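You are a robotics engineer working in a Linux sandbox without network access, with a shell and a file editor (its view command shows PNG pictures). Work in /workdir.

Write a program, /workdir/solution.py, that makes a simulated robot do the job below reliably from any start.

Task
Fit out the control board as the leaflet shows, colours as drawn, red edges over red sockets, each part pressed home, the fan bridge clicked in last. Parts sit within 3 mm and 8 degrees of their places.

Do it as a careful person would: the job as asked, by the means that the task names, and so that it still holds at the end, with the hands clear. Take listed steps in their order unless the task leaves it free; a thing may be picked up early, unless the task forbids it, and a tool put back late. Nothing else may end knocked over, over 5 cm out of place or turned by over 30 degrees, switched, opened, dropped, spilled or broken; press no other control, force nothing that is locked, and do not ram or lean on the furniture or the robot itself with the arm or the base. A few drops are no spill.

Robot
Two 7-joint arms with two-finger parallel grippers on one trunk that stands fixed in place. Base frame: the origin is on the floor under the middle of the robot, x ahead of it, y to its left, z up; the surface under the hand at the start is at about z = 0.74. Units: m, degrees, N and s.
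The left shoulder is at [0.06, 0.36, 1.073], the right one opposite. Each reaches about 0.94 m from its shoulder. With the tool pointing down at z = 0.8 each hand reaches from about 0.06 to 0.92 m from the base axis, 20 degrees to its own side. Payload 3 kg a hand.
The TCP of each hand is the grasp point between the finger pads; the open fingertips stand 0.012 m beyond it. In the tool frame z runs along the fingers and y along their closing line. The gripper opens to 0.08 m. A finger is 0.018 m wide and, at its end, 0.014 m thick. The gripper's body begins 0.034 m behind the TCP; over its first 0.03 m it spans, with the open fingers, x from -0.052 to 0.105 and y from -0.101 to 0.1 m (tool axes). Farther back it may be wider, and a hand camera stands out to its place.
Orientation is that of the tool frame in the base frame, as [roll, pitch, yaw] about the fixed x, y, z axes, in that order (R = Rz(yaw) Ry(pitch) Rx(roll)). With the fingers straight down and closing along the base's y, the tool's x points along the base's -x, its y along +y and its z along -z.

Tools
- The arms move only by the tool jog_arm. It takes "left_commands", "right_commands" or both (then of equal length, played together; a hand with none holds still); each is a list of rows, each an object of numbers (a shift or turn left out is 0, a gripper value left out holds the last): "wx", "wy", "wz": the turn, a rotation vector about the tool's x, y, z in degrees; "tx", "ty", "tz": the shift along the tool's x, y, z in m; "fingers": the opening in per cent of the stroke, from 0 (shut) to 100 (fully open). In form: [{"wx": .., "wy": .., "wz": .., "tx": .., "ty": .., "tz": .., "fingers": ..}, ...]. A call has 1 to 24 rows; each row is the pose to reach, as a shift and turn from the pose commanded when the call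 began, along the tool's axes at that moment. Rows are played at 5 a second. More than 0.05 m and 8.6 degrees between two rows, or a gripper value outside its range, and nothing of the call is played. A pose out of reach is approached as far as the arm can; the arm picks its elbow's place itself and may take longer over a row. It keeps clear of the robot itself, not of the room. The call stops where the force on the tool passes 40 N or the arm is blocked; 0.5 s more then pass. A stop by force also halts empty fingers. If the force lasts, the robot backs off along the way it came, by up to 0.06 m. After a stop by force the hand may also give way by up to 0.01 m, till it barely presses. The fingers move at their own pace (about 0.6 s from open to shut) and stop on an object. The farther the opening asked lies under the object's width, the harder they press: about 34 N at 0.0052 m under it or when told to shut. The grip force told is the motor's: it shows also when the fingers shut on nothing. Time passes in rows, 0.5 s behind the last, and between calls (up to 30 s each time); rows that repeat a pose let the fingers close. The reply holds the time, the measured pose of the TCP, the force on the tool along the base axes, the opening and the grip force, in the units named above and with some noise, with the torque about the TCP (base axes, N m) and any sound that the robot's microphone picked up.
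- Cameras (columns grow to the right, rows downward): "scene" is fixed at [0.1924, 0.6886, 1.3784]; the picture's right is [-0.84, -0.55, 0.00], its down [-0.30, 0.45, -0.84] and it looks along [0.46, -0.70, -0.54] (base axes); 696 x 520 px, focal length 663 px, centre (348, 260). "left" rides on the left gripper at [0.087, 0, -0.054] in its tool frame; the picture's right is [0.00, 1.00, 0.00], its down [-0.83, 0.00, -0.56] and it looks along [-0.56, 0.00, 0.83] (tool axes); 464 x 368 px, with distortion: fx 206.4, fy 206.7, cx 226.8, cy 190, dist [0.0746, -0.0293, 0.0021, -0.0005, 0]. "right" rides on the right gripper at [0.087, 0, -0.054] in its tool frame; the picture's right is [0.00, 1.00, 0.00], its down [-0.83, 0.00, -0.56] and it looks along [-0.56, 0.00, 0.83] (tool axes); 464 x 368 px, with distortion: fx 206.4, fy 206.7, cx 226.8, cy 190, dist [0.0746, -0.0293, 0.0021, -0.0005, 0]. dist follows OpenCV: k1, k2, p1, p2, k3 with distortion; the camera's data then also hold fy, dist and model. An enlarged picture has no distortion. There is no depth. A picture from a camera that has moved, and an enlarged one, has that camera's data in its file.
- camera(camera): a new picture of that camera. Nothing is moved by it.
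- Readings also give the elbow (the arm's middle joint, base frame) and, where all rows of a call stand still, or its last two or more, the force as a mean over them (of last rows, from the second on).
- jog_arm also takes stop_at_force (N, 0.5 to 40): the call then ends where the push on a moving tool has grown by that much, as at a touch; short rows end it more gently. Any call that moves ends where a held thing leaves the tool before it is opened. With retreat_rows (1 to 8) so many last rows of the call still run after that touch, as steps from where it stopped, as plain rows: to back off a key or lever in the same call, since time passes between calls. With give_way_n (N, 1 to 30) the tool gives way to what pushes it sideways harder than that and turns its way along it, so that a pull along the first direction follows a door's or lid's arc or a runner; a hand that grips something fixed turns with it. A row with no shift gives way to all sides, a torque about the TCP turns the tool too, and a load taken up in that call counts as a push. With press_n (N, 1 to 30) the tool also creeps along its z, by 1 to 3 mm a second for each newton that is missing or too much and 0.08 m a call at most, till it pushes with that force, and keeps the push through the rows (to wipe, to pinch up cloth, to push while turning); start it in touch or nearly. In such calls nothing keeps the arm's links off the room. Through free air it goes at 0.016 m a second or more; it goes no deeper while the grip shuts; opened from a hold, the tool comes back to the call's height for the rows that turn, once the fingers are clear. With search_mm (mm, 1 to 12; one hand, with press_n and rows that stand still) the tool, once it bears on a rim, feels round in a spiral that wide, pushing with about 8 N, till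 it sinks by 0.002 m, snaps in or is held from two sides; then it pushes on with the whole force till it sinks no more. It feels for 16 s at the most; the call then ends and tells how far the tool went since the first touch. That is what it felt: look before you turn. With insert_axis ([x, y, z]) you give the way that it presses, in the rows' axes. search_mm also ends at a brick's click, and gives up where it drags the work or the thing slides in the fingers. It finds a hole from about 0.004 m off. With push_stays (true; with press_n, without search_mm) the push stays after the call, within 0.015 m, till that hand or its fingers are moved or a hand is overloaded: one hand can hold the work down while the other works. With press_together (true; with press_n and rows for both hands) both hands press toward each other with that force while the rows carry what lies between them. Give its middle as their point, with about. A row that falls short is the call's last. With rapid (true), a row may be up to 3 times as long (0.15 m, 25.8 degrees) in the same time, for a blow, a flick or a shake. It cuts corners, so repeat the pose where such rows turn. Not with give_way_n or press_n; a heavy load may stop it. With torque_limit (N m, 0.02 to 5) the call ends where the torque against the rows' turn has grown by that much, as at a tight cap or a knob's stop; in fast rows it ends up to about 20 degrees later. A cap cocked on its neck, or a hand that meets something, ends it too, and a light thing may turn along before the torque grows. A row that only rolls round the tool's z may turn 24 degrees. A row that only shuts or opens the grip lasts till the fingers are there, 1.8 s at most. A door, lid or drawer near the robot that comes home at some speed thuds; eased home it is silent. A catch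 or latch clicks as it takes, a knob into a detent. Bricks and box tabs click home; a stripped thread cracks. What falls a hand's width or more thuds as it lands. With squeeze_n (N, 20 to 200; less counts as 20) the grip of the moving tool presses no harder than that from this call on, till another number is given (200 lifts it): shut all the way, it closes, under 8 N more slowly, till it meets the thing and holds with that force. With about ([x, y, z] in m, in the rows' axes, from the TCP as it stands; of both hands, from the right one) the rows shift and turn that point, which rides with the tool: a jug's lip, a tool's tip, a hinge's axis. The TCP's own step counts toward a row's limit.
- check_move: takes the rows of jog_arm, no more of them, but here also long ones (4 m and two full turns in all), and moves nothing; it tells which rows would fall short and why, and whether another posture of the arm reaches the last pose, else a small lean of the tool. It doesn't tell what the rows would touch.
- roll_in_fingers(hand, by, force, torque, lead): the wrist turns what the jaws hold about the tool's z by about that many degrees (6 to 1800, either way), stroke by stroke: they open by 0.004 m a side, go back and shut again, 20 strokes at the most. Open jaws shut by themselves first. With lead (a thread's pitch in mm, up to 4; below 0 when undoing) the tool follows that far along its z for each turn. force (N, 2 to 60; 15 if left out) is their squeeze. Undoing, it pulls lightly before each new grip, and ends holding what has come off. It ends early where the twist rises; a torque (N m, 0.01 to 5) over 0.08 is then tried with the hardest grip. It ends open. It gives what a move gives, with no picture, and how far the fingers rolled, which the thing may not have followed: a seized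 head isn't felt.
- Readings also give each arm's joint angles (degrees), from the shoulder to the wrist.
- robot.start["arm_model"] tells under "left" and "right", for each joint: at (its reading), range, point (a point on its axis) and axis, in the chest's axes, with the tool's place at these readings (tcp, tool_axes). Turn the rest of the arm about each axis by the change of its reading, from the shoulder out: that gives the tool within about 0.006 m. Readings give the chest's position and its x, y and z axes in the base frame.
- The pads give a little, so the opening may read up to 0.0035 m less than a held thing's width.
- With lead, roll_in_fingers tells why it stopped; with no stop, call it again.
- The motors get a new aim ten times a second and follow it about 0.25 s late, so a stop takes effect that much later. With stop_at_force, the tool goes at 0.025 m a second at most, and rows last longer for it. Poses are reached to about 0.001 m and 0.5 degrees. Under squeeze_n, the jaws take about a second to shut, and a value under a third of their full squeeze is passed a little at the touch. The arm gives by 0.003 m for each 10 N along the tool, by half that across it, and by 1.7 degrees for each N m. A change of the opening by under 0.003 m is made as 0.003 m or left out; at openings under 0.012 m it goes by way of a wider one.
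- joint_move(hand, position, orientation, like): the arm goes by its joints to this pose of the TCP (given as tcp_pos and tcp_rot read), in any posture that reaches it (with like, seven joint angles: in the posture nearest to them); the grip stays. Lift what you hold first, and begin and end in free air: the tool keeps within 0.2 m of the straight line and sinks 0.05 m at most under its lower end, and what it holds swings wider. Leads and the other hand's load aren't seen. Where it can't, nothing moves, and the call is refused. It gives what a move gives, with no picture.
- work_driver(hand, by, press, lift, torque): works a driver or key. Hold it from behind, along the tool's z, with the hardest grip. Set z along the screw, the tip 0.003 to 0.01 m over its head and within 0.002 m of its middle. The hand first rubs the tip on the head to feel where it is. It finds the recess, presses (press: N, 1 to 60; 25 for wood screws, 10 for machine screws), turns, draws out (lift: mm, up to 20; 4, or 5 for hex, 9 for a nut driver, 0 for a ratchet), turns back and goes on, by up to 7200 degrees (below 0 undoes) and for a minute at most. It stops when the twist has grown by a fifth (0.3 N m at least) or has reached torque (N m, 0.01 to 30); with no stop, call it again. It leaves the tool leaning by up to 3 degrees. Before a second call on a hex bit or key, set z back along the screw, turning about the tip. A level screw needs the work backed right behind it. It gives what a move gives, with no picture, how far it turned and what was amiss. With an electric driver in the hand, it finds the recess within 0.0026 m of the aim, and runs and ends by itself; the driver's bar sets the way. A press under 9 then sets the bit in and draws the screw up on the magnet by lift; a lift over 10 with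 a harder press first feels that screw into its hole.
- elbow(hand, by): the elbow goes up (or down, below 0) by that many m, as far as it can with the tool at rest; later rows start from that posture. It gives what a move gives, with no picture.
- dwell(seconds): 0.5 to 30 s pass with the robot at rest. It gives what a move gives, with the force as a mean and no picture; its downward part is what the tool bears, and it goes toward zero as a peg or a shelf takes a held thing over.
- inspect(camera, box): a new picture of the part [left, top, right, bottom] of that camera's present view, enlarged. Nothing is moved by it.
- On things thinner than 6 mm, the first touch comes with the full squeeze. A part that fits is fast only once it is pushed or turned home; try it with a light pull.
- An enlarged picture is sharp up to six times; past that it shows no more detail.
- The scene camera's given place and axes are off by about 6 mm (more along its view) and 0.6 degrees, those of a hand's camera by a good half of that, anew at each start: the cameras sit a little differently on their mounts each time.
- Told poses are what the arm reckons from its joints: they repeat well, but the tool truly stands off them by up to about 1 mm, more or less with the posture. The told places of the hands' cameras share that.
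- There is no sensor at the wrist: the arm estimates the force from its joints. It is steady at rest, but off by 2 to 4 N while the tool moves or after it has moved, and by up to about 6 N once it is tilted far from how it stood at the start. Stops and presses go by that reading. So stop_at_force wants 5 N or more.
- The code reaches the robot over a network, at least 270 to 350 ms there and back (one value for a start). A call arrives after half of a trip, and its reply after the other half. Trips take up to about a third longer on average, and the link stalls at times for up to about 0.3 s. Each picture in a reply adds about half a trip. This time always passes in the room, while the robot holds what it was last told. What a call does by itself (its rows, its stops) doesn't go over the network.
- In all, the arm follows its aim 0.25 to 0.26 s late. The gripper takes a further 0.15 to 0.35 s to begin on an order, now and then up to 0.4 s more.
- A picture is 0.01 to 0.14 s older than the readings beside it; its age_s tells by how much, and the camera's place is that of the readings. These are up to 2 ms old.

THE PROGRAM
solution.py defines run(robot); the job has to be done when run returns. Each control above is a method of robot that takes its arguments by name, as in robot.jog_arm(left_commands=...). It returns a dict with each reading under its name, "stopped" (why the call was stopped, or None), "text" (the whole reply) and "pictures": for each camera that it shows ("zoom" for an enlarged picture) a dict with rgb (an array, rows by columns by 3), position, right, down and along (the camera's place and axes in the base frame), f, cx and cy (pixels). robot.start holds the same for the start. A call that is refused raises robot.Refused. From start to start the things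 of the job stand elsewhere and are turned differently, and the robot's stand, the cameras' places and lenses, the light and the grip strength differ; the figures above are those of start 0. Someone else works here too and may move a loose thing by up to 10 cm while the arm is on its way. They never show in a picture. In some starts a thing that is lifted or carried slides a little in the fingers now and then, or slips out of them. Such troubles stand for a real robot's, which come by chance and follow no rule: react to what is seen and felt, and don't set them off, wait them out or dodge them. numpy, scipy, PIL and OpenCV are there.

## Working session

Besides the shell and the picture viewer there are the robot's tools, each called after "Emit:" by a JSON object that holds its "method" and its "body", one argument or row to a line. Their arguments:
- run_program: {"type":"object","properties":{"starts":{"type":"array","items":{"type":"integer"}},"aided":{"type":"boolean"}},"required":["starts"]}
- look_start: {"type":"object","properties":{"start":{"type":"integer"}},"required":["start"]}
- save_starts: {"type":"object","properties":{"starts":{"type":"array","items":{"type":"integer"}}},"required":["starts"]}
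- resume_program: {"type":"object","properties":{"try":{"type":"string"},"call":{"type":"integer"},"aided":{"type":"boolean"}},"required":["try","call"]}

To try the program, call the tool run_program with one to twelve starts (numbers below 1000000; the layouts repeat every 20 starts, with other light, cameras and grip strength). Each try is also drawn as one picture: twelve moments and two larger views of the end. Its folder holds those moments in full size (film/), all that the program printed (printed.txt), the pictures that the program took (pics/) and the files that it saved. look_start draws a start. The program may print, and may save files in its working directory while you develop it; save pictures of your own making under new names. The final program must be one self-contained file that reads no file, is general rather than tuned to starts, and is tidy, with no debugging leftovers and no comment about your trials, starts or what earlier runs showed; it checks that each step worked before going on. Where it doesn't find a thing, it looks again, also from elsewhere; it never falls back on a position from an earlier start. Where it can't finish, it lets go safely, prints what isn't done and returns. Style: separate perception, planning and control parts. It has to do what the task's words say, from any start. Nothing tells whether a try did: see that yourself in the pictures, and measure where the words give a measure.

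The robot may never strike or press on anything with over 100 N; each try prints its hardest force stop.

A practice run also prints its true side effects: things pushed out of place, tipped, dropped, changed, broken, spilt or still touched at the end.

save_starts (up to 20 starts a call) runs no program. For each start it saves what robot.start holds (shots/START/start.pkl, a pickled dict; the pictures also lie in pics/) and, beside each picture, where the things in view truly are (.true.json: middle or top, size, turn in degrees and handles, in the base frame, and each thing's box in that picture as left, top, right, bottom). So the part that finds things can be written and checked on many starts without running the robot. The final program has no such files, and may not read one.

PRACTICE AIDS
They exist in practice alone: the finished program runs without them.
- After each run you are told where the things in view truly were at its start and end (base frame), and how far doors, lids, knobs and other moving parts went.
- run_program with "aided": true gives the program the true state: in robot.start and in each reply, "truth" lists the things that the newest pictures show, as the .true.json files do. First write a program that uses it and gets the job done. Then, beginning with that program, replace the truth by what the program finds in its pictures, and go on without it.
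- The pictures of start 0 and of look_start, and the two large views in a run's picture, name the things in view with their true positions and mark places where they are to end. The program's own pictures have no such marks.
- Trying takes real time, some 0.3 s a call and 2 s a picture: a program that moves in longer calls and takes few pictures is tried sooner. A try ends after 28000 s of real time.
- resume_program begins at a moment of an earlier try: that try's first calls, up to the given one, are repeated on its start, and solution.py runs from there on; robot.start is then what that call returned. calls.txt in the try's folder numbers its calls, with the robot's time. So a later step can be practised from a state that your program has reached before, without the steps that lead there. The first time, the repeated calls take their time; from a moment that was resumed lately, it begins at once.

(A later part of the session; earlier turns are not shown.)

```bash
cd /workdir; ls; ls src dev | head -150; wc -l src/*.py; cat dev/build.sh
```

```text
data
dev
pics
runs
shots
solution.py
src
start0
v
dev:
a1.py
a14.py
a2.py
board_fit.pkl
build.sh
calib0.pkl
calib1.pkl
ck.py
dbg.py
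dv.py
e1.py
e2.py
e3.py
e4.py
e5.py
e6.py
final_v1.py
ident.pkl
lg.sh
m2.py
m_board.py
m_board2.py
m_pad.py
m_parts.py
metro.py
o12.txt
old29.py
parts.pkl
resume.txt
slips.py
sol.py
stress.py
stress2.py
t1.py
t10.py
t11.py
t12.py
t13.py
t14.py
t15.py
t16.py
t17.py
t18.py
t19.py
t2.py
t20.py
t21.py
t22.py
t23.py
t24.py
t25.py
t26.py
t27.py
t28.py
t29.py
t3.py
t30.py
t31.py
t32.py
t33.py
t34.py
t35.py
t36.py
t37.py
t38.py
t39.py
t4.py
t40.py
t41.py
t42.py
t5.py
t50.py
t51.py
t52.py
t53.py
t54.py
t55.py
t56.py
t57.py
t58.py
t59.py
t6.py
t60.py
t7.py
t8.py
t9.py
tile.py
x1.py
x2.py
x3.py
x40.py
x5.py
xbase.py
xr.py

src:
00_head.py
10_shape.py
12_things.py
20_view.py
22_fit.py
24_search.py
26_layout.py
30_scene.py
32_eyes.py
40_arm.py
42_room.py
44_plan.py
50_body.py
52_scout.py
54_fitter.py
   106 src/00_head.py
    98 src/10_shape.py
   159 src/12_things.py
   224 src/20_view.py
    57 src/22_fit.py
   140 src/24_search.py
   177 src/26_layout.py
    69 src/30_scene.py
   196 src/32_eyes.py
    80 src/40_arm.py
   175 src/42_room.py
   467 src/44_plan.py
   121 src/50_body.py
   189 src/52_scout.py
   325 src/54_fitter.py
  2583 total
#!/bin/bash
# builds dev/sol.py from src/*; with an argument also writes solution.py (plus optional extra dev file)
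cd /workdir; cat src/*.py > dev/sol.py
if [ "$1" = final ]; then cp dev/sol.py solution.py; elif [ -n "$1" ]; then cat dev/sol.py "$@" > solution.py; fi
```

```bash
cd /workdir; cat src/54_fitter.py
```

```text
# ======================================================================================
# Control: picking up, handing over and seating
# ======================================================================================

LAST_LOOK = 0.035
TOUCH = 9
EASED = 3


class Fitter(Scout):
    def measure_load(self, hand):
        """Sees how the part really sits between the fingers."""
        load, expected = self.body.loads[hand], self.body.held(hand)
        middle = apply(expected, load.kind.shape.centre)
        view = self.eyes.look(hand, None if load.kind is BRIDGE else middle, 0.05, self.scene.things())
        tool = self.body.tool(hand)
        match = self.eyes.in_hand(load.kind, view, tool, tool @ inverse(load.grip.tool))
        if match is None:
            self.body.set_fingers(hand, 0)
            self.check_load(hand)
            raise Trouble(f"the {load.kind.name} does not show between the fingers")
        load.grip = Grip(inverse(match.frame) @ tool, load.grip.width)

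    def close_on(self, hand, kind, frame, grip):
        """Goes down round a part, feeling for anything in the way, and takes hold of it."""
        body, start = self.body, self.body.tool(hand)
        if body.jog(hand, frame @ grip.tool, stop_at_force=TOUCH):
            body.set_fingers(hand, 0)
            if grip.width * 0.4 < body.width(hand) < grip.opening - MM:
                body.loads[hand] = Load(kind, Grip(inverse(frame) @ body.tool(hand), grip.width), body.width(hand))
                return
            body.set_fingers(hand, grip.opening)
        body.jog(hand, backed(start, LAST_LOOK))
        self.planner.failed.append(frame @ grip.tool)
        raise Trouble(f"the {hand} hand got no hold of the {kind.name}")

    def approach(self, part, stance, opening, away):
        """Brings a hand close to a loose part, and gives the part's pose as it shows from there."""
        body, hand, kind = self.body, stance.hand, part.kind
        self.go_alone(hand, stance.hover)
        body.jog(hand, backed(stance.tool, away), opening)
        view = self.eyes.look(hand, None if kind is BRIDGE else part.middle, 0.06, self.scene.things(part))
        match = self.eyes.confirm(kind, view, part.frame, np.array([1.5, 1.5, 0.5]) * MM, 1.5)
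        self.scene.loose.remove(part)
        self.unsure = True
        if match is None:
            self.planner.failed.append(stance.tool)
            body.jog(hand, backed(stance.tool, HOVER))
            raise Trouble(f"the {kind.name} does not show where it was")
        return match.frame

    def find_again(self, kind, point):
        part = self.examine(point, [kind])
        self.unsure = part is None
        if part:
            self.scene.loose.append(part)

    def slide(self, part, push):
        """Pushes a part out of a tight place with the shut fingers."""
        body, hand = self.body, push.stance.hand
        frame = self.approach(part, push.stance, 0, HOVER)
        start = shifted(push.stance.tool, (apply(frame, part.shape.centre) - part.middle) * [1, 1, 0])
        self.planner.failed.append(push.stance.tool)
        body.jog(hand, backed(start, 0.025))
        if body.jog(hand, start, stop_at_force=TOUCH):
            body.jog(hand, shifted(start, push.shift), pace=0.005, stop_at_force=TOUCH)
            body.jog(hand, shifted(body.tool(hand), -4 * MM * unit(push.shift)))
        gone = (body.tool(hand) - start)[:3, 3] * [1, 1, 0]
        body.jog(hand, backed(body.tool(hand), HOVER), pace=0.015)
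        self.find_again(part.kind, part.middle + gone)

    def lift_off(self, hand, holder):
        """Lifts a part a little; where it is stuck in its holder, sets it down again and says no."""
        body, start = self.body, self.body.tool(hand)

        def look():
            view = self.eyes.look(hand, body.held(hand)[:3, 3], 0.07)
            view.block(body.loads[hand].kind.shape, body.held(hand))
            return view

        before = holder and look()
        lifted = body.jog(hand, shifted(start, 0.018 * UP), pace=0.004)
        self.check_load(hand)
        if holder and (not lifted or came_along(holder, before, look())):
            body.jog(hand, start, pace=0.003, stop_at_force=TOUCH)
            return False
        return True

    def work_loose(self, hand, helper):
        """Rocks a stuck part under a light pull while the other hand holds its holder down."""
        body, other, bottom = self.body, helper.hand, self.body.held(hand)[2, 3]
        body.set_fingers(other, 0)
        self.travel(other, helper.hover)
        body.jog(other, backed(helper.tool, 0.015))
        body.jog(other, helper.tool, stop_at_force=TOUCH)
        body.jog(other, shifted(body.tool(other), -8 * MM * UP), pace=0.002, stop_at_force=TOUCH)
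        body.jog(other, shifted(body.tool(other), -7 * MM * UP), pace=0.002)
        for _ in range(20):
            lift = np.clip(0.4 * (11 - body.pull(hand)), 0, 4) * MM
            if not body.rock(hand, lift) or (body.held(hand)[2, 3] > bottom + 0.01 and body.pull(hand) < 5):
                break
        body.jog(other, backed(body.tool(other), HOVER), pace=0.01)

    def pick_up(self, part, pick):
        body, hand, kind = self.body, pick.stance.hand, part.kind
        frame = self.approach(part, pick.stance, pick.grip.opening, LAST_LOOK)
        body.jog(hand, backed(frame @ pick.grip.tool, 0.022))
        self.close_on(hand, kind, frame, pick.grip)
        self.unsure, holder = False, self.scene.holder_of(part_at(kind, frame))
        if pick.helper:
            self.attempt(self.work_loose, hand, pick.helper)
            self.attempt(self.rest, OTHER[hand])
        if not self.lift_off(hand, holder):
            self.planner.stuck.append(part.middle)
            self.planner.failed.append(pick.stance.tool)
            self.let_go(hand, pick.grip.opening)
            self.find_again(kind, part.middle)
            raise Trouble(f"the {kind.name} is stuck in its holder")
        body.jog(hand, shifted(body.tool(hand), 0.022 * UP), pace=0.012)
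        self.check_load(hand)
        self.measure_load(hand)

    def pass_over(self, meeting):
        body, giver, taker, top = self.body, meeting.giver.hand, meeting.taker.hand, meeting.top
        load = body.loads[giver]
        self.go_alone(giver, meeting.giver.posture)
        planned = body.held(giver)
        self.measure_load(giver)
        if not alike(body.held(giver), planned, 3 * MM, 6):
            raise Trouble(f"the {load.kind.name} has shifted in the fingers")
        body.set_fingers(taker, top.opening)
        self.travel(taker, meeting.taker.hover)
        body.jog(taker, backed(body.held(giver) @ top.tool, LAST_LOOK))
        self.check_load(giver)
        view = self.eyes.look(taker, apply(body.held(giver), load.kind.shape.centre), 0.055, self.scene.things())
        match = self.eyes.in_hand(load.kind, view, body.tool(giver), body.held(giver), own=False)
        if match is None or not alike(match.frame, body.held(giver), 9 * MM, 8):
            body.jog(taker, backed(body.tool(taker), LAST_LOOK))
            self.planner.failed.append(meeting.taker.tool)
            self.rest(taker)
            self.measure_load(giver)
            raise Trouble(f"the {load.kind.name} did not sit in the {giver} hand as expected")
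        body.jog(taker, backed(match.frame @ top.tool, 0.022))
        self.close_on(taker, load.kind, match.frame, top)
        self.let_go(giver, load.grip.opening)
        self.check_load(taker)
        self.rest(giver)
        self.measure_load(taker)

    def put_down(self, hand, stance):
        body, load = self.body, self.body.loads[hand]
        if stance is None:
            raise Trouble(f"no place to put the {load.kind.name} down")
        self.planner.failed.append(stance.tool)
        self.go_alone(hand, stance.hover)
        body.jog(hand, shifted(stance.tool, 0.012 * UP), pace=0.02)
        self.check_load(hand)
        body.jog(hand, shifted(stance.tool, -0.5 * MM * UP), pace=0.002, stop_at_force=6)
        middle = apply(body.held(hand), load.kind.shape.centre)
        self.let_go(hand, load.grip.opening + 6 * MM)
        self.find_again(load.kind, middle)

    def let_go(self, hand, opening):
        self.body.release(hand, opening)
        self.body.jog(hand, backed(self.body.tool(hand), HOVER), pace=0.015)

    def sits(self, hand, kind, seat):
        """Whether a look from where the hand is shows the part in its place."""
        middle = apply(seat, kind.shape.centre)
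        view = self.eyes.look(hand, None if kind is BRIDGE else middle, 0.06, self.scene.things())
        match = self.eyes.confirm(kind, view, seat, np.array([0.7, 0.7, 1.5]) * MM, 2)
        return match is not None and alike(match.frame, seat, 4.5 * MM, 7)

    def sits_at_second_look(self, hand, kind, seat):
        """The same for looks from well above and from several sides."""
        for posture, _ in self.planner.viewpoints(hand, seat[:3, 3], [(yaw, 0, 0.2) for yaw in (0, 50, -50)]):
            self.go_alone(hand, posture)
            self.open_wide(hand)
            if self.sits(hand, kind, seat):
                return True
        return False

    def seat(self, stance, socket):
        """Sets the held part into its socket and presses it home."""
        body, hand = self.body, stance.hand
        load = body.loads[hand]
        kind, depth = load.kind, -load.kind.shape.low[2]
        self.go_alone(hand, stance.hover)
        body.jog(hand, shifted(stance.tool, (depth + 0.014) * UP), pace=0.02)
        self.check_load(hand)
        self.measure_load(hand)
        view = self.eyes.look(hand, None, None, self.scene.seated.values())
        view.block(kind.shape, body.held(hand))
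        board = self.eyes.fit_board(view)
        as_seen = np.eye(4) if board is None else board @ inverse(self.scene.board.frame)
        seat = as_seen @ min(self.planner.seats(kind, socket), key=lambda seat: angle_of(inverse(seat) @ body.held(hand)))
        if angle_of(inverse(seat) @ body.held(hand)) > 12:
            body.jog(hand, shifted(body.tool(hand), 0.04 * UP), pace=0.02)
            raise Trouble(f"the {kind.name} has turned in the fingers")
        above = shifted(seat @ load.grip.tool, (depth + 0.004) * UP)
        body.jog(hand, above, pace=0.01)
        self.check_load(hand)
        clicked = body.press(hand, 25 if load.tries == 1 else 30, search_mm=3)
        if clicked or distance(body.held(hand)[:3, 3], seat[:3, 3]) < 3 * MM:
            clicked |= body.press(hand, 25 if clicked else 30)
            body.press(hand, EASED)
        if not clicked:
            body.jog(hand, shifted(body.tool(hand), (depth + 0.006) * UP), pace=0.003)
            body.jog(hand, shifted(above, 0.04 * UP), pace=0.02)
            self.check_load(hand)
            self.measure_load(hand)
            raise Trouble(f"the {kind.name} did not click home")
        self.let_go(hand, load.grip.opening - 2 * MM)
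        if not self.sits(hand, kind, seat) and not self.sits_at_second_look(hand, kind, seat):
            self.unsure = True
            raise Trouble(f"the {kind.name} clicked, but does not show in its place")
        self.scene.seated[socket] = part_at(kind, inverse(as_seen) @ seat)

    def check_seated(self):
        """After a part was heard coming out of its socket, finds out which it was."""
        for socket, part in list(self.scene.seated.items()):
            if not self.sits_at_second_look("right", part.kind, part.frame):
                print(f"The {part.kind.name} has come out again.")
                del self.scene.seated[socket]
                self.unsure = True
        self.body.popped = False

    def fetch(self, kind, socket):
        """Picks up the part of this kind that lies best, or first slides one free, or lifts what hems it in.

        A part that lies on the board comes first, as it may be in the way of the others.
        """
        if self.unsure:
            self.survey()
        parts, ways = [part for part in self.scene.loose if part.kind is kind], []
        for plan, action in ((self.planner.pick, self.pick_up), (self.planner.push, self.slide)):
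            if all(way.merit < -1.9 for _, _, way in ways):
                ways += [(action, part, way) for part in parts if (way := plan(part, socket))]
        if all(way.merit < FUTILE for _, _, way in ways):
            ways += [(self.pick_up, *clearing) for part in parts for clearing in self.planner.clearings(part, socket)]
        if not ways:
            self.unsure = True
            raise Trouble(f"no {kind.name} is within reach")
        action, part, way = max(ways, key=lambda entry: entry[2].merit + 2 * self.scene.on_board(entry[1].middle))
        action(part, way)

    def advance(self, kind, socket):
        """Does the next thing that brings a part of this kind toward its socket."""
        hand = next((hand for hand in HANDS if self.body.loads[hand]), None)
        if hand is None:
            return self.fetch(kind, socket)
        load, near = self.body.loads[hand], self.body.held(hand)[:3, 3]
        if load.kind is not kind:
            return self.put_down(hand, self.planner.setting_aside(hand, load, near, kind))
        load.tries += 1
        if load.tries <= 4:
            stance = self.planner.seating(hand, kind, load.grip, socket)
            if stance:
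                return self.seat(stance, socket)
            meeting = self.planner.handover(hand, kind, load.grip, socket)
            if meeting:
                return self.pass_over(meeting)
        stance = self.planner.putting_down(hand, load, near, socket)
        self.planner.put_downs += 1
        return self.put_down(hand, stance)

    @staticmethod
    def attempt(action, *arguments):
        """Whether the action went through."""
        try:
            action(*arguments)
        except Trouble as trouble:
            print(f"Trouble: {trouble}.")
            return False
        return True

    def fit(self, kind, socket):
        """Carries out one step of the leaflet."""
        troubles = self.planner.put_downs = 0
        for _ in range(45):
            troubles += not self.attempt(self.advance, kind, socket)
            if socket in self.scene.seated:
                return
            if troubles == 14:
                break
        raise Trouble(f"the {kind.name} could not be fitted")

    def fit_out(self):
        """Carries out the leaflet's steps in their order, and again where a part has come out meanwhile."""
        steps = list(zip(STEPS, self.read_board()))
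        for _ in range(2 * len(steps)):
            undone = [(kind, socket) for kind, socket in steps if socket not in self.scene.seated]
            if undone:
                self.fit(*undone[0])
            if self.body.popped:
                self.check_seated()

    def withdraw(self):
        """Lays down what is still held, and takes both hands away from the work."""
        for hand, load in self.body.loads.items():
            if load:
                stances = self.planner.lay_downs(hand, load, self.body.held(hand)[:3, 3])
                self.attempt(self.put_down, hand, next(stances, None))
        for hand in HANDS:
            self.attempt(self.rest, hand)


# ======================================================================================
# The job
# ======================================================================================

def run(robot):
    fitter = Fitter(robot)
    try:
        fitter.find_board()
        for hand in HANDS:
            fitter.calibrate(hand)
        fitter.fit_out()
    except Trouble as trouble:
        print(f"Stopped: {trouble}")
    fitter.withdraw()
    undone = [kind.name for kind in besides(fitter.scene.seated.values())]
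    print(f"Not fitted: {', '.join(undone)}" if undone else "All parts are fitted.")
```

```bash
cd /workdir; cat src/50_body.py src/52_scout.py
```

```text
# ======================================================================================
# Control: readings and plain moves
# ======================================================================================

@dataclass
class Load:
    """What a hand holds, and the opening that it read when it took hold."""
    kind: Kind
    grip: Grip
    reading: float
    tries: int = 0


def row_of(step):
    return dict(zip(("tx", "ty", "tz", "wx", "wy", "wz"), np.r_[step[:3], np.degrees(step[3:])].tolist()))


class Body:
    def __init__(self, robot):
        self.robot, self.reading = robot, robot.start
        chest = pose(robot.start["chest position"], np.transpose(robot.start["chest axes"]))
        self.arms = {hand: Arm(robot.start["arm_model"][hand], chest) for hand in HANDS}
        self.offsets = dict.fromkeys(HANDS, np.eye(4))
        self.loads = dict.fromkeys(HANDS)
        self.popped = False

    def heard(self, *sounds):
        lines = self.reading["text"].splitlines()
        return any(line.startswith("heard") and sound in line for line in lines for sound in sounds)

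    def told(self, hand):
        return pose(self.reading[f"{hand}_tcp_pos"], turn("xyz", self.reading[f"{hand}_tcp_rot"]))

    def tool(self, hand):
        """The tool's pose in the frame of its camera's pictures."""
        return self.told(hand) @ self.offsets[hand]

    def posture(self, hand):
        return np.radians(self.reading[f"{hand}_joint angles"])

    def width(self, hand):
        return self.reading[f"{hand}_width"]

    def pull(self, hand):
        """The force that draws the tool down."""
        return -self.reading[f"{hand}_contact_force"][2]

    def held(self, hand):
        """The pose of the part in a hand."""
        return self.tool(hand) @ inverse(self.loads[hand].grip.tool)

    def picture(self, hand, point, size, correction):
        if point is None:
            picture = self.robot.camera(camera=hand)["pictures"][hand]
        else:
            lens = self.robot.start["pictures"][hand]
            x, y, depth = apply(inverse(self.tool(hand) @ MOUNT @ correction), point)
            whole = np.array(np.shape(lens["rgb"])[1::-1])
            half = whole / 2 * np.clip(lens["f"] * size / depth / whole[1], 0.17, 1)
            middle = np.array([x, y]) / depth * lens["f"] * (1 + lens["dist"][0] * (x * x + y * y) / depth ** 2)
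            middle = np.clip(middle + [lens["cx"], lens["cy"]], half, whole - half)
            corners = np.rint(np.r_[middle - half, middle + half]).astype(int).tolist()
            picture = self.robot.inspect(camera=hand, box=corners)["pictures"]["zoom"]
        camera = pose(picture["position"], axes(picture["down"], picture["along"]))
        self.offsets[hand] = inverse(self.told(hand)) @ camera @ inverse(MOUNT)
        return picture

    def play(self, hand, rows, **options):
        """Plays rows; tells whether they ran to their end."""
        try:
            self.reading = self.robot.jog_arm(**{f"{hand}_commands": rows}, **options)
        except self.robot.Refused as refusal:
            raise Trouble(f"a move of the {hand} hand was refused: {refusal}") from None
        self.popped |= self.heard("pop")
        return not self.reading["stopped"]

    def jog(self, hand, target, opening=None, pace=0.04, **options):
        """Moves the tool straight to a pose, at most pace metres a row; tells whether it got there."""
        step = step_of(inverse(self.tool(hand)) @ target)
        count = min(24, int(max(np.linalg.norm(step[:3]) / pace, np.degrees(np.linalg.norm(step[3:])) / 7)) + 1)
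        rows = [row_of(step * (n + 1) / count) for n in range(count)]
        if opening is not None:
            rows = [dict(row, fingers=min(100.0, 100 * opening / STROKE)) for row in rows]
        return self.play(hand, rows, **options) and distance(self.tool(hand)[:3, 3], target[:3, 3]) < 4 * MM

    def rock(self, hand, lift):
        """Rocks the held part from side to side while it is raised by this much; tells whether nothing stopped it."""
        swings = ROCKING * np.array([0.5, 1] + [1, 0, -1, -1, 0, 1] * 3 + [1, 0.5, 0, 0])
        poses = [shifted(rocked(self.held(hand), degrees) @ self.loads[hand].grip.tool, lift * min(n / 6, 1) * UP)
                 for n, degrees in enumerate(swings)]
        return self.play(hand, [row_of(step_of(inverse(self.tool(hand)) @ target)) for target in poses])

    def set_fingers(self, hand, opening):
        self.play(hand, [{"fingers": min(100.0, 100 * opening / STROKE)}] * 2)

    def release(self, hand, opening):
        """Opens the fingers to this width, or wider where they still bear on something."""
        self.loads[hand] = None
        for wider in (0, 4, 8, 14):
            self.set_fingers(hand, opening + wider * MM)
            if self.reading[f"{hand}_grip_force"] < 5:
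                return

    def press(self, hand, force, **options):
        """Brings the push straight down to this force; tells whether something clicked home."""
        down = (-UP @ self.tool(hand)[:3, :3]).tolist()
        self.play(hand, [{"tz": 0.0}] * 8, press_n=force, insert_axis=down, **options)
        return self.heard("snap", "click")

    def swing(self, hand, posture):
        """Goes to a posture by the joints; tells whether it got there."""
        target = self.arms[hand].forward(posture)[0][0]
        orientation = Rotation.from_matrix(target[:3, :3]).as_euler("xyz", degrees=True)
        try:
            self.reading = self.robot.joint_move(hand=hand, position=target[:3, 3].tolist(),
                                                 orientation=orientation.tolist(), like=np.degrees(posture).tolist())
        except self.robot.Refused:
            return False
        return not self.reading["stopped"]


# ======================================================================================
# Control: getting about and looking round
# ======================================================================================

class Scout:
    """Carries the hands from place to place, and their cameras to whatever has to be found."""

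    def __init__(self, robot):
        self.body, self.scene = Body(robot), Scene()
        self.eyes, self.planner = Eyes(self.body, self.scene), Planner(self.body.arms, self.scene)
        for hand in HANDS:
            self.eyes.balances[hand] = white_balance(View(robot.start["pictures"][hand]))
        self.surveys, self.unsure = 0, True

    def check_load(self, hand):
        load = self.body.loads[hand]
        if load and self.body.width(hand) < load.reading - min(4 * MM, 0.5 * load.reading):
            if self.body.width(hand) < 2 * MM:
                self.body.loads[hand], self.unsure = None, True
                raise Trouble(f"the {load.kind.name} slipped out of the fingers")
            load.reading = self.body.width(hand)

    def travel(self, hand, posture):
        body, other = self.body, OTHER[hand]
        limbs = self.planner.limbs(other, body.posture(other), body.width(other))
        limbs += [part_at(body.loads[other].kind, body.held(other))] if body.loads[other] else []
        barred = []
        for _ in range(5):
            stops = self.planner.route(hand, body.posture(hand), posture, body.width(hand), body.loads[hand], limbs, barred)
            if stops is None:
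                break
            for stop in stops:
                start = body.posture(hand)
                arrived = body.swing(hand, stop)
                self.check_load(hand)
                if not arrived:
                    barred.append((start, stop))
                    break
            else:
                return
        goal = body.arms[hand].forward(posture)[0][0]
        self.planner.failed += [goal, backed(goal, -HOVER)]
        raise Trouble(f"no free way for the {hand} hand")

    def rest(self, hand):
        if not akin(self.body.posture(hand), self.planner.rests[hand]):
            self.travel(hand, self.planner.rests[hand])

    def go_alone(self, hand, posture):
        self.rest(OTHER[hand])
        self.travel(hand, posture)

    def open_wide(self, hand):
        if self.body.loads[hand] is None and self.body.width(hand) < 0.9 * STROKE:
            self.body.set_fingers(hand, STROKE)

    def look_at(self, hand, point, ways, size=None, known=()):
        """A picture of a point, taken in the first of the ways that is free."""
        found = self.planner.viewpoints(hand, point, ways)
        if not found:
            raise Trouble("no place to look from")
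        self.go_alone(hand, found[0][0])
        self.open_wide(hand)
        return self.eyes.look(hand, None if size is None else point, size, known)

    def over_board(self, x, y):
        return apply(self.scene.board.frame, [x, y, 0.035])

    def find_board(self):
        for hand in HANDS:
            self.rest(hand)
        for hand, x, y in (("right", 0.59, -0.1), ("left", 0.59, 0.12), ("right", 0.68, -0.25), ("left", 0.5, 0)):
            view = self.look_at(hand, np.array([x, y, TABLE]), [(0, 0, 0.44)])
            frame, clearness = find_board([view])
            if clearness > 0.4:
                self.scene.board = Thing(board_shape(), frame)
                self.eyes.place_leaflet([view])
                return
        raise Trouble("the board is nowhere to be seen")

    def calibrate(self, hand):
        """Finds how the hand's camera sits, from the board's level top and the hand's own pads."""
        board, levels = self.scene.board, []
        for yaw in (-70, 70):
            view = self.look_at(hand, self.over_board(0, -0.01), [(yaw, 0, 0.22), (yaw * 0.7, 0, 0.27)], 0.2)
            frame, seen = fit_shape([view], board.shape, find_board([view], board.frame)[0], (20, 12, 8, 5, 3, 2))
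            if edge_support([view], board.shape, seen)[0] > 0.7 and angle_between(frame[:3, 2], UP) < 2:
                levels.append((view, frame))
        for tilt in (10, 25, 0):
            tool = pose([0.45, SIDE[hand] * 0.38, 1.03], turn("y", tilt) @ DOWN)
            self.travel(hand, self.planner.stances(hand, [tool], [])[0].posture)
            views, openings = [], []
            for opening, size in ((0.012, 0.04), (0.04, 0.064), (STROKE, 0.095)):
                self.body.set_fingers(hand, opening)
                views.append(self.eyes.plain(hand, self.body.tool(hand)[:3, 3], size))
                openings.append(self.body.width(hand))
            correction = calibrate_camera(views, openings, levels)
            if correction is not None:
                self.eyes.corrections[hand] = correction
                return
        raise Trouble(f"the {hand} camera does not show its own finger pads")

    def read_board(self):
        """Measures the board, and gives the socket for each step."""
        for yaw in (0, 12, -12):
            view = self.look_at("right", self.over_board(0, 0), [(yaw, 12, 0.22), (yaw, 5, 0.27)], 0.2)
            self.scene.board.frame = find_board([view], self.scene.board.frame)[0]
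            frame = self.eyes.fit_board(view)
            if frame is not None:
                self.scene.board.frame = frame
                sockets = self.eyes.read_board(view)
                self.scene.board.frame = pose([*frame[:2, 3], TABLE], axes(frame[:3, 1], UP))
                return sockets
        raise Trouble("the board could not be measured")

    def wide_views(self):
        """Pictures of the whole table top; each survey takes them from other places."""
        yaw, aside = ((0, 0), (30, 0.05), (-30, -0.05), (60, -0.1), (-60, 0.1))[self.surveys % 5]
        views = {}
        for hand, name, x, y, tilt, away in (("left", "left", -0.26, 0.08, 10, 0.32), ("left", "left", -0.26, -0.08, 10, 0.32),
                                             ("right", "middle", 0, -0.04, 0, 0.38), ("right", "middle", 0, 0.06, 0, 0.33),
                                             ("right", "right", 0.26, 0.08, 10, 0.32), ("right", "right", 0.26, -0.08, 10, 0.32)):
            ways = [(yaw, tilt, away), (yaw, tilt, away + 0.06), (0, 0, away + 0.06)]
            if self.planner.viewpoints(hand, self.over_board(x + aside, y), ways):
                views.setdefault(name, []).append(self.look_at(hand, self.over_board(x + aside, y), ways))
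        return views

    def examine(self, point, kinds):
        """Looks closely at a place from two sides; gives the part that lies there, or None."""
        away, size = (0.22, 0.19) if kinds == [BRIDGE] else (0.17, 0.06)
        yaws = np.roll([-35, 35, 0, -70, 70, -110, 110], -2 * self.surveys)
        ways = [(yaw, tilt, away + farther) for tilt, farther in ((0, 0), (15, 0.03), (-10, 0.08)) for yaw in yaws]
        for hand in sorted(HANDS, key=lambda hand: SIDE[hand] * (self.scene.board.frame[1, 3] - point[1])):
            found = self.planner.viewpoints(hand, point, ways)
            views, aims = [], []
            for posture, _ in found[:1] + [way for way in found if abs(way[1] - found[0][1]) > 50][:1]:
                self.go_alone(hand, posture)
                self.open_wide(hand)
                view, point = self.eyes.centred(hand, point, size)
                if view is None:
                    return None
                views, aims = views + [view], aims + [point]
            if views:
                return self.eyes.identify(views, aims, kinds)
        return None

    def missing(self):
        """The kinds of the parts that are not accounted for."""
        return besides([*self.scene.loose, *self.scene.seated.values(), *filter(None, self.body.loads.values())])

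    def follow_up(self, views):
        """Examines what the views show and nothing known accounts for, while a part is missing."""
        scene, tried = self.scene, []
        for view in views:
            self.eyes.note(view, scene.things())
        while self.missing() and len(tried) < 30:
            patches = [patch for view in views for patch in sightings(view) if scene.on_table(patch.point)
                       and (patch.vivid > 15e-6 or not scene.on_board(patch.point))
                       and all(distance(patch.point, point) > 0.012 for point in tried)]
            if not patches:
                break
            patch = max(patches, key=lambda patch: (patch.vivid > 15e-6, patch.point[1] < scene.board.frame[1, 3],
                                                    patch.vivid))
            large = patch.length > 0.06 and patch.areas[ORANGE] > 600e-6
            kinds = [kind for kind in set(self.missing()) if (kind is BRIDGE) == large]
            tried.append(patch.point)
            raised = 0.012 * large + PCB_TOP * MM * scene.on_board(patch.point)
            part = self.examine(patch.point + raised * UP, kinds) if kinds else None
            if part:
                scene.loose.append(part)
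                for view in views:
                    self.eyes.note(view, [part])

    def survey(self):
        """Looks the table over, then the board, and measures every part there that is not known yet."""
        named = self.wide_views()
        views = sum(named.values(), [])
        self.eyes.place_leaflet(named.get("middle", []))
        self.eyes.place_holders(named)
        self.scene.loose = [part for part in self.scene.loose if still_there(views, part)]
        self.follow_up(views)
        for hand in HANDS:
            ways = [(yaw * SIDE[hand], 15, away) for yaw in np.roll([40, -20, 70], self.surveys) for away in (0.27, 0.33)]
            point = self.over_board(-0.05 * SIDE[hand], 0.01)
            if self.missing() and self.planner.viewpoints(hand, point, ways):
                self.follow_up([self.look_at(hand, point, ways, 0.22)])
        self.surveys, self.unsure = self.surveys + 1, False
```

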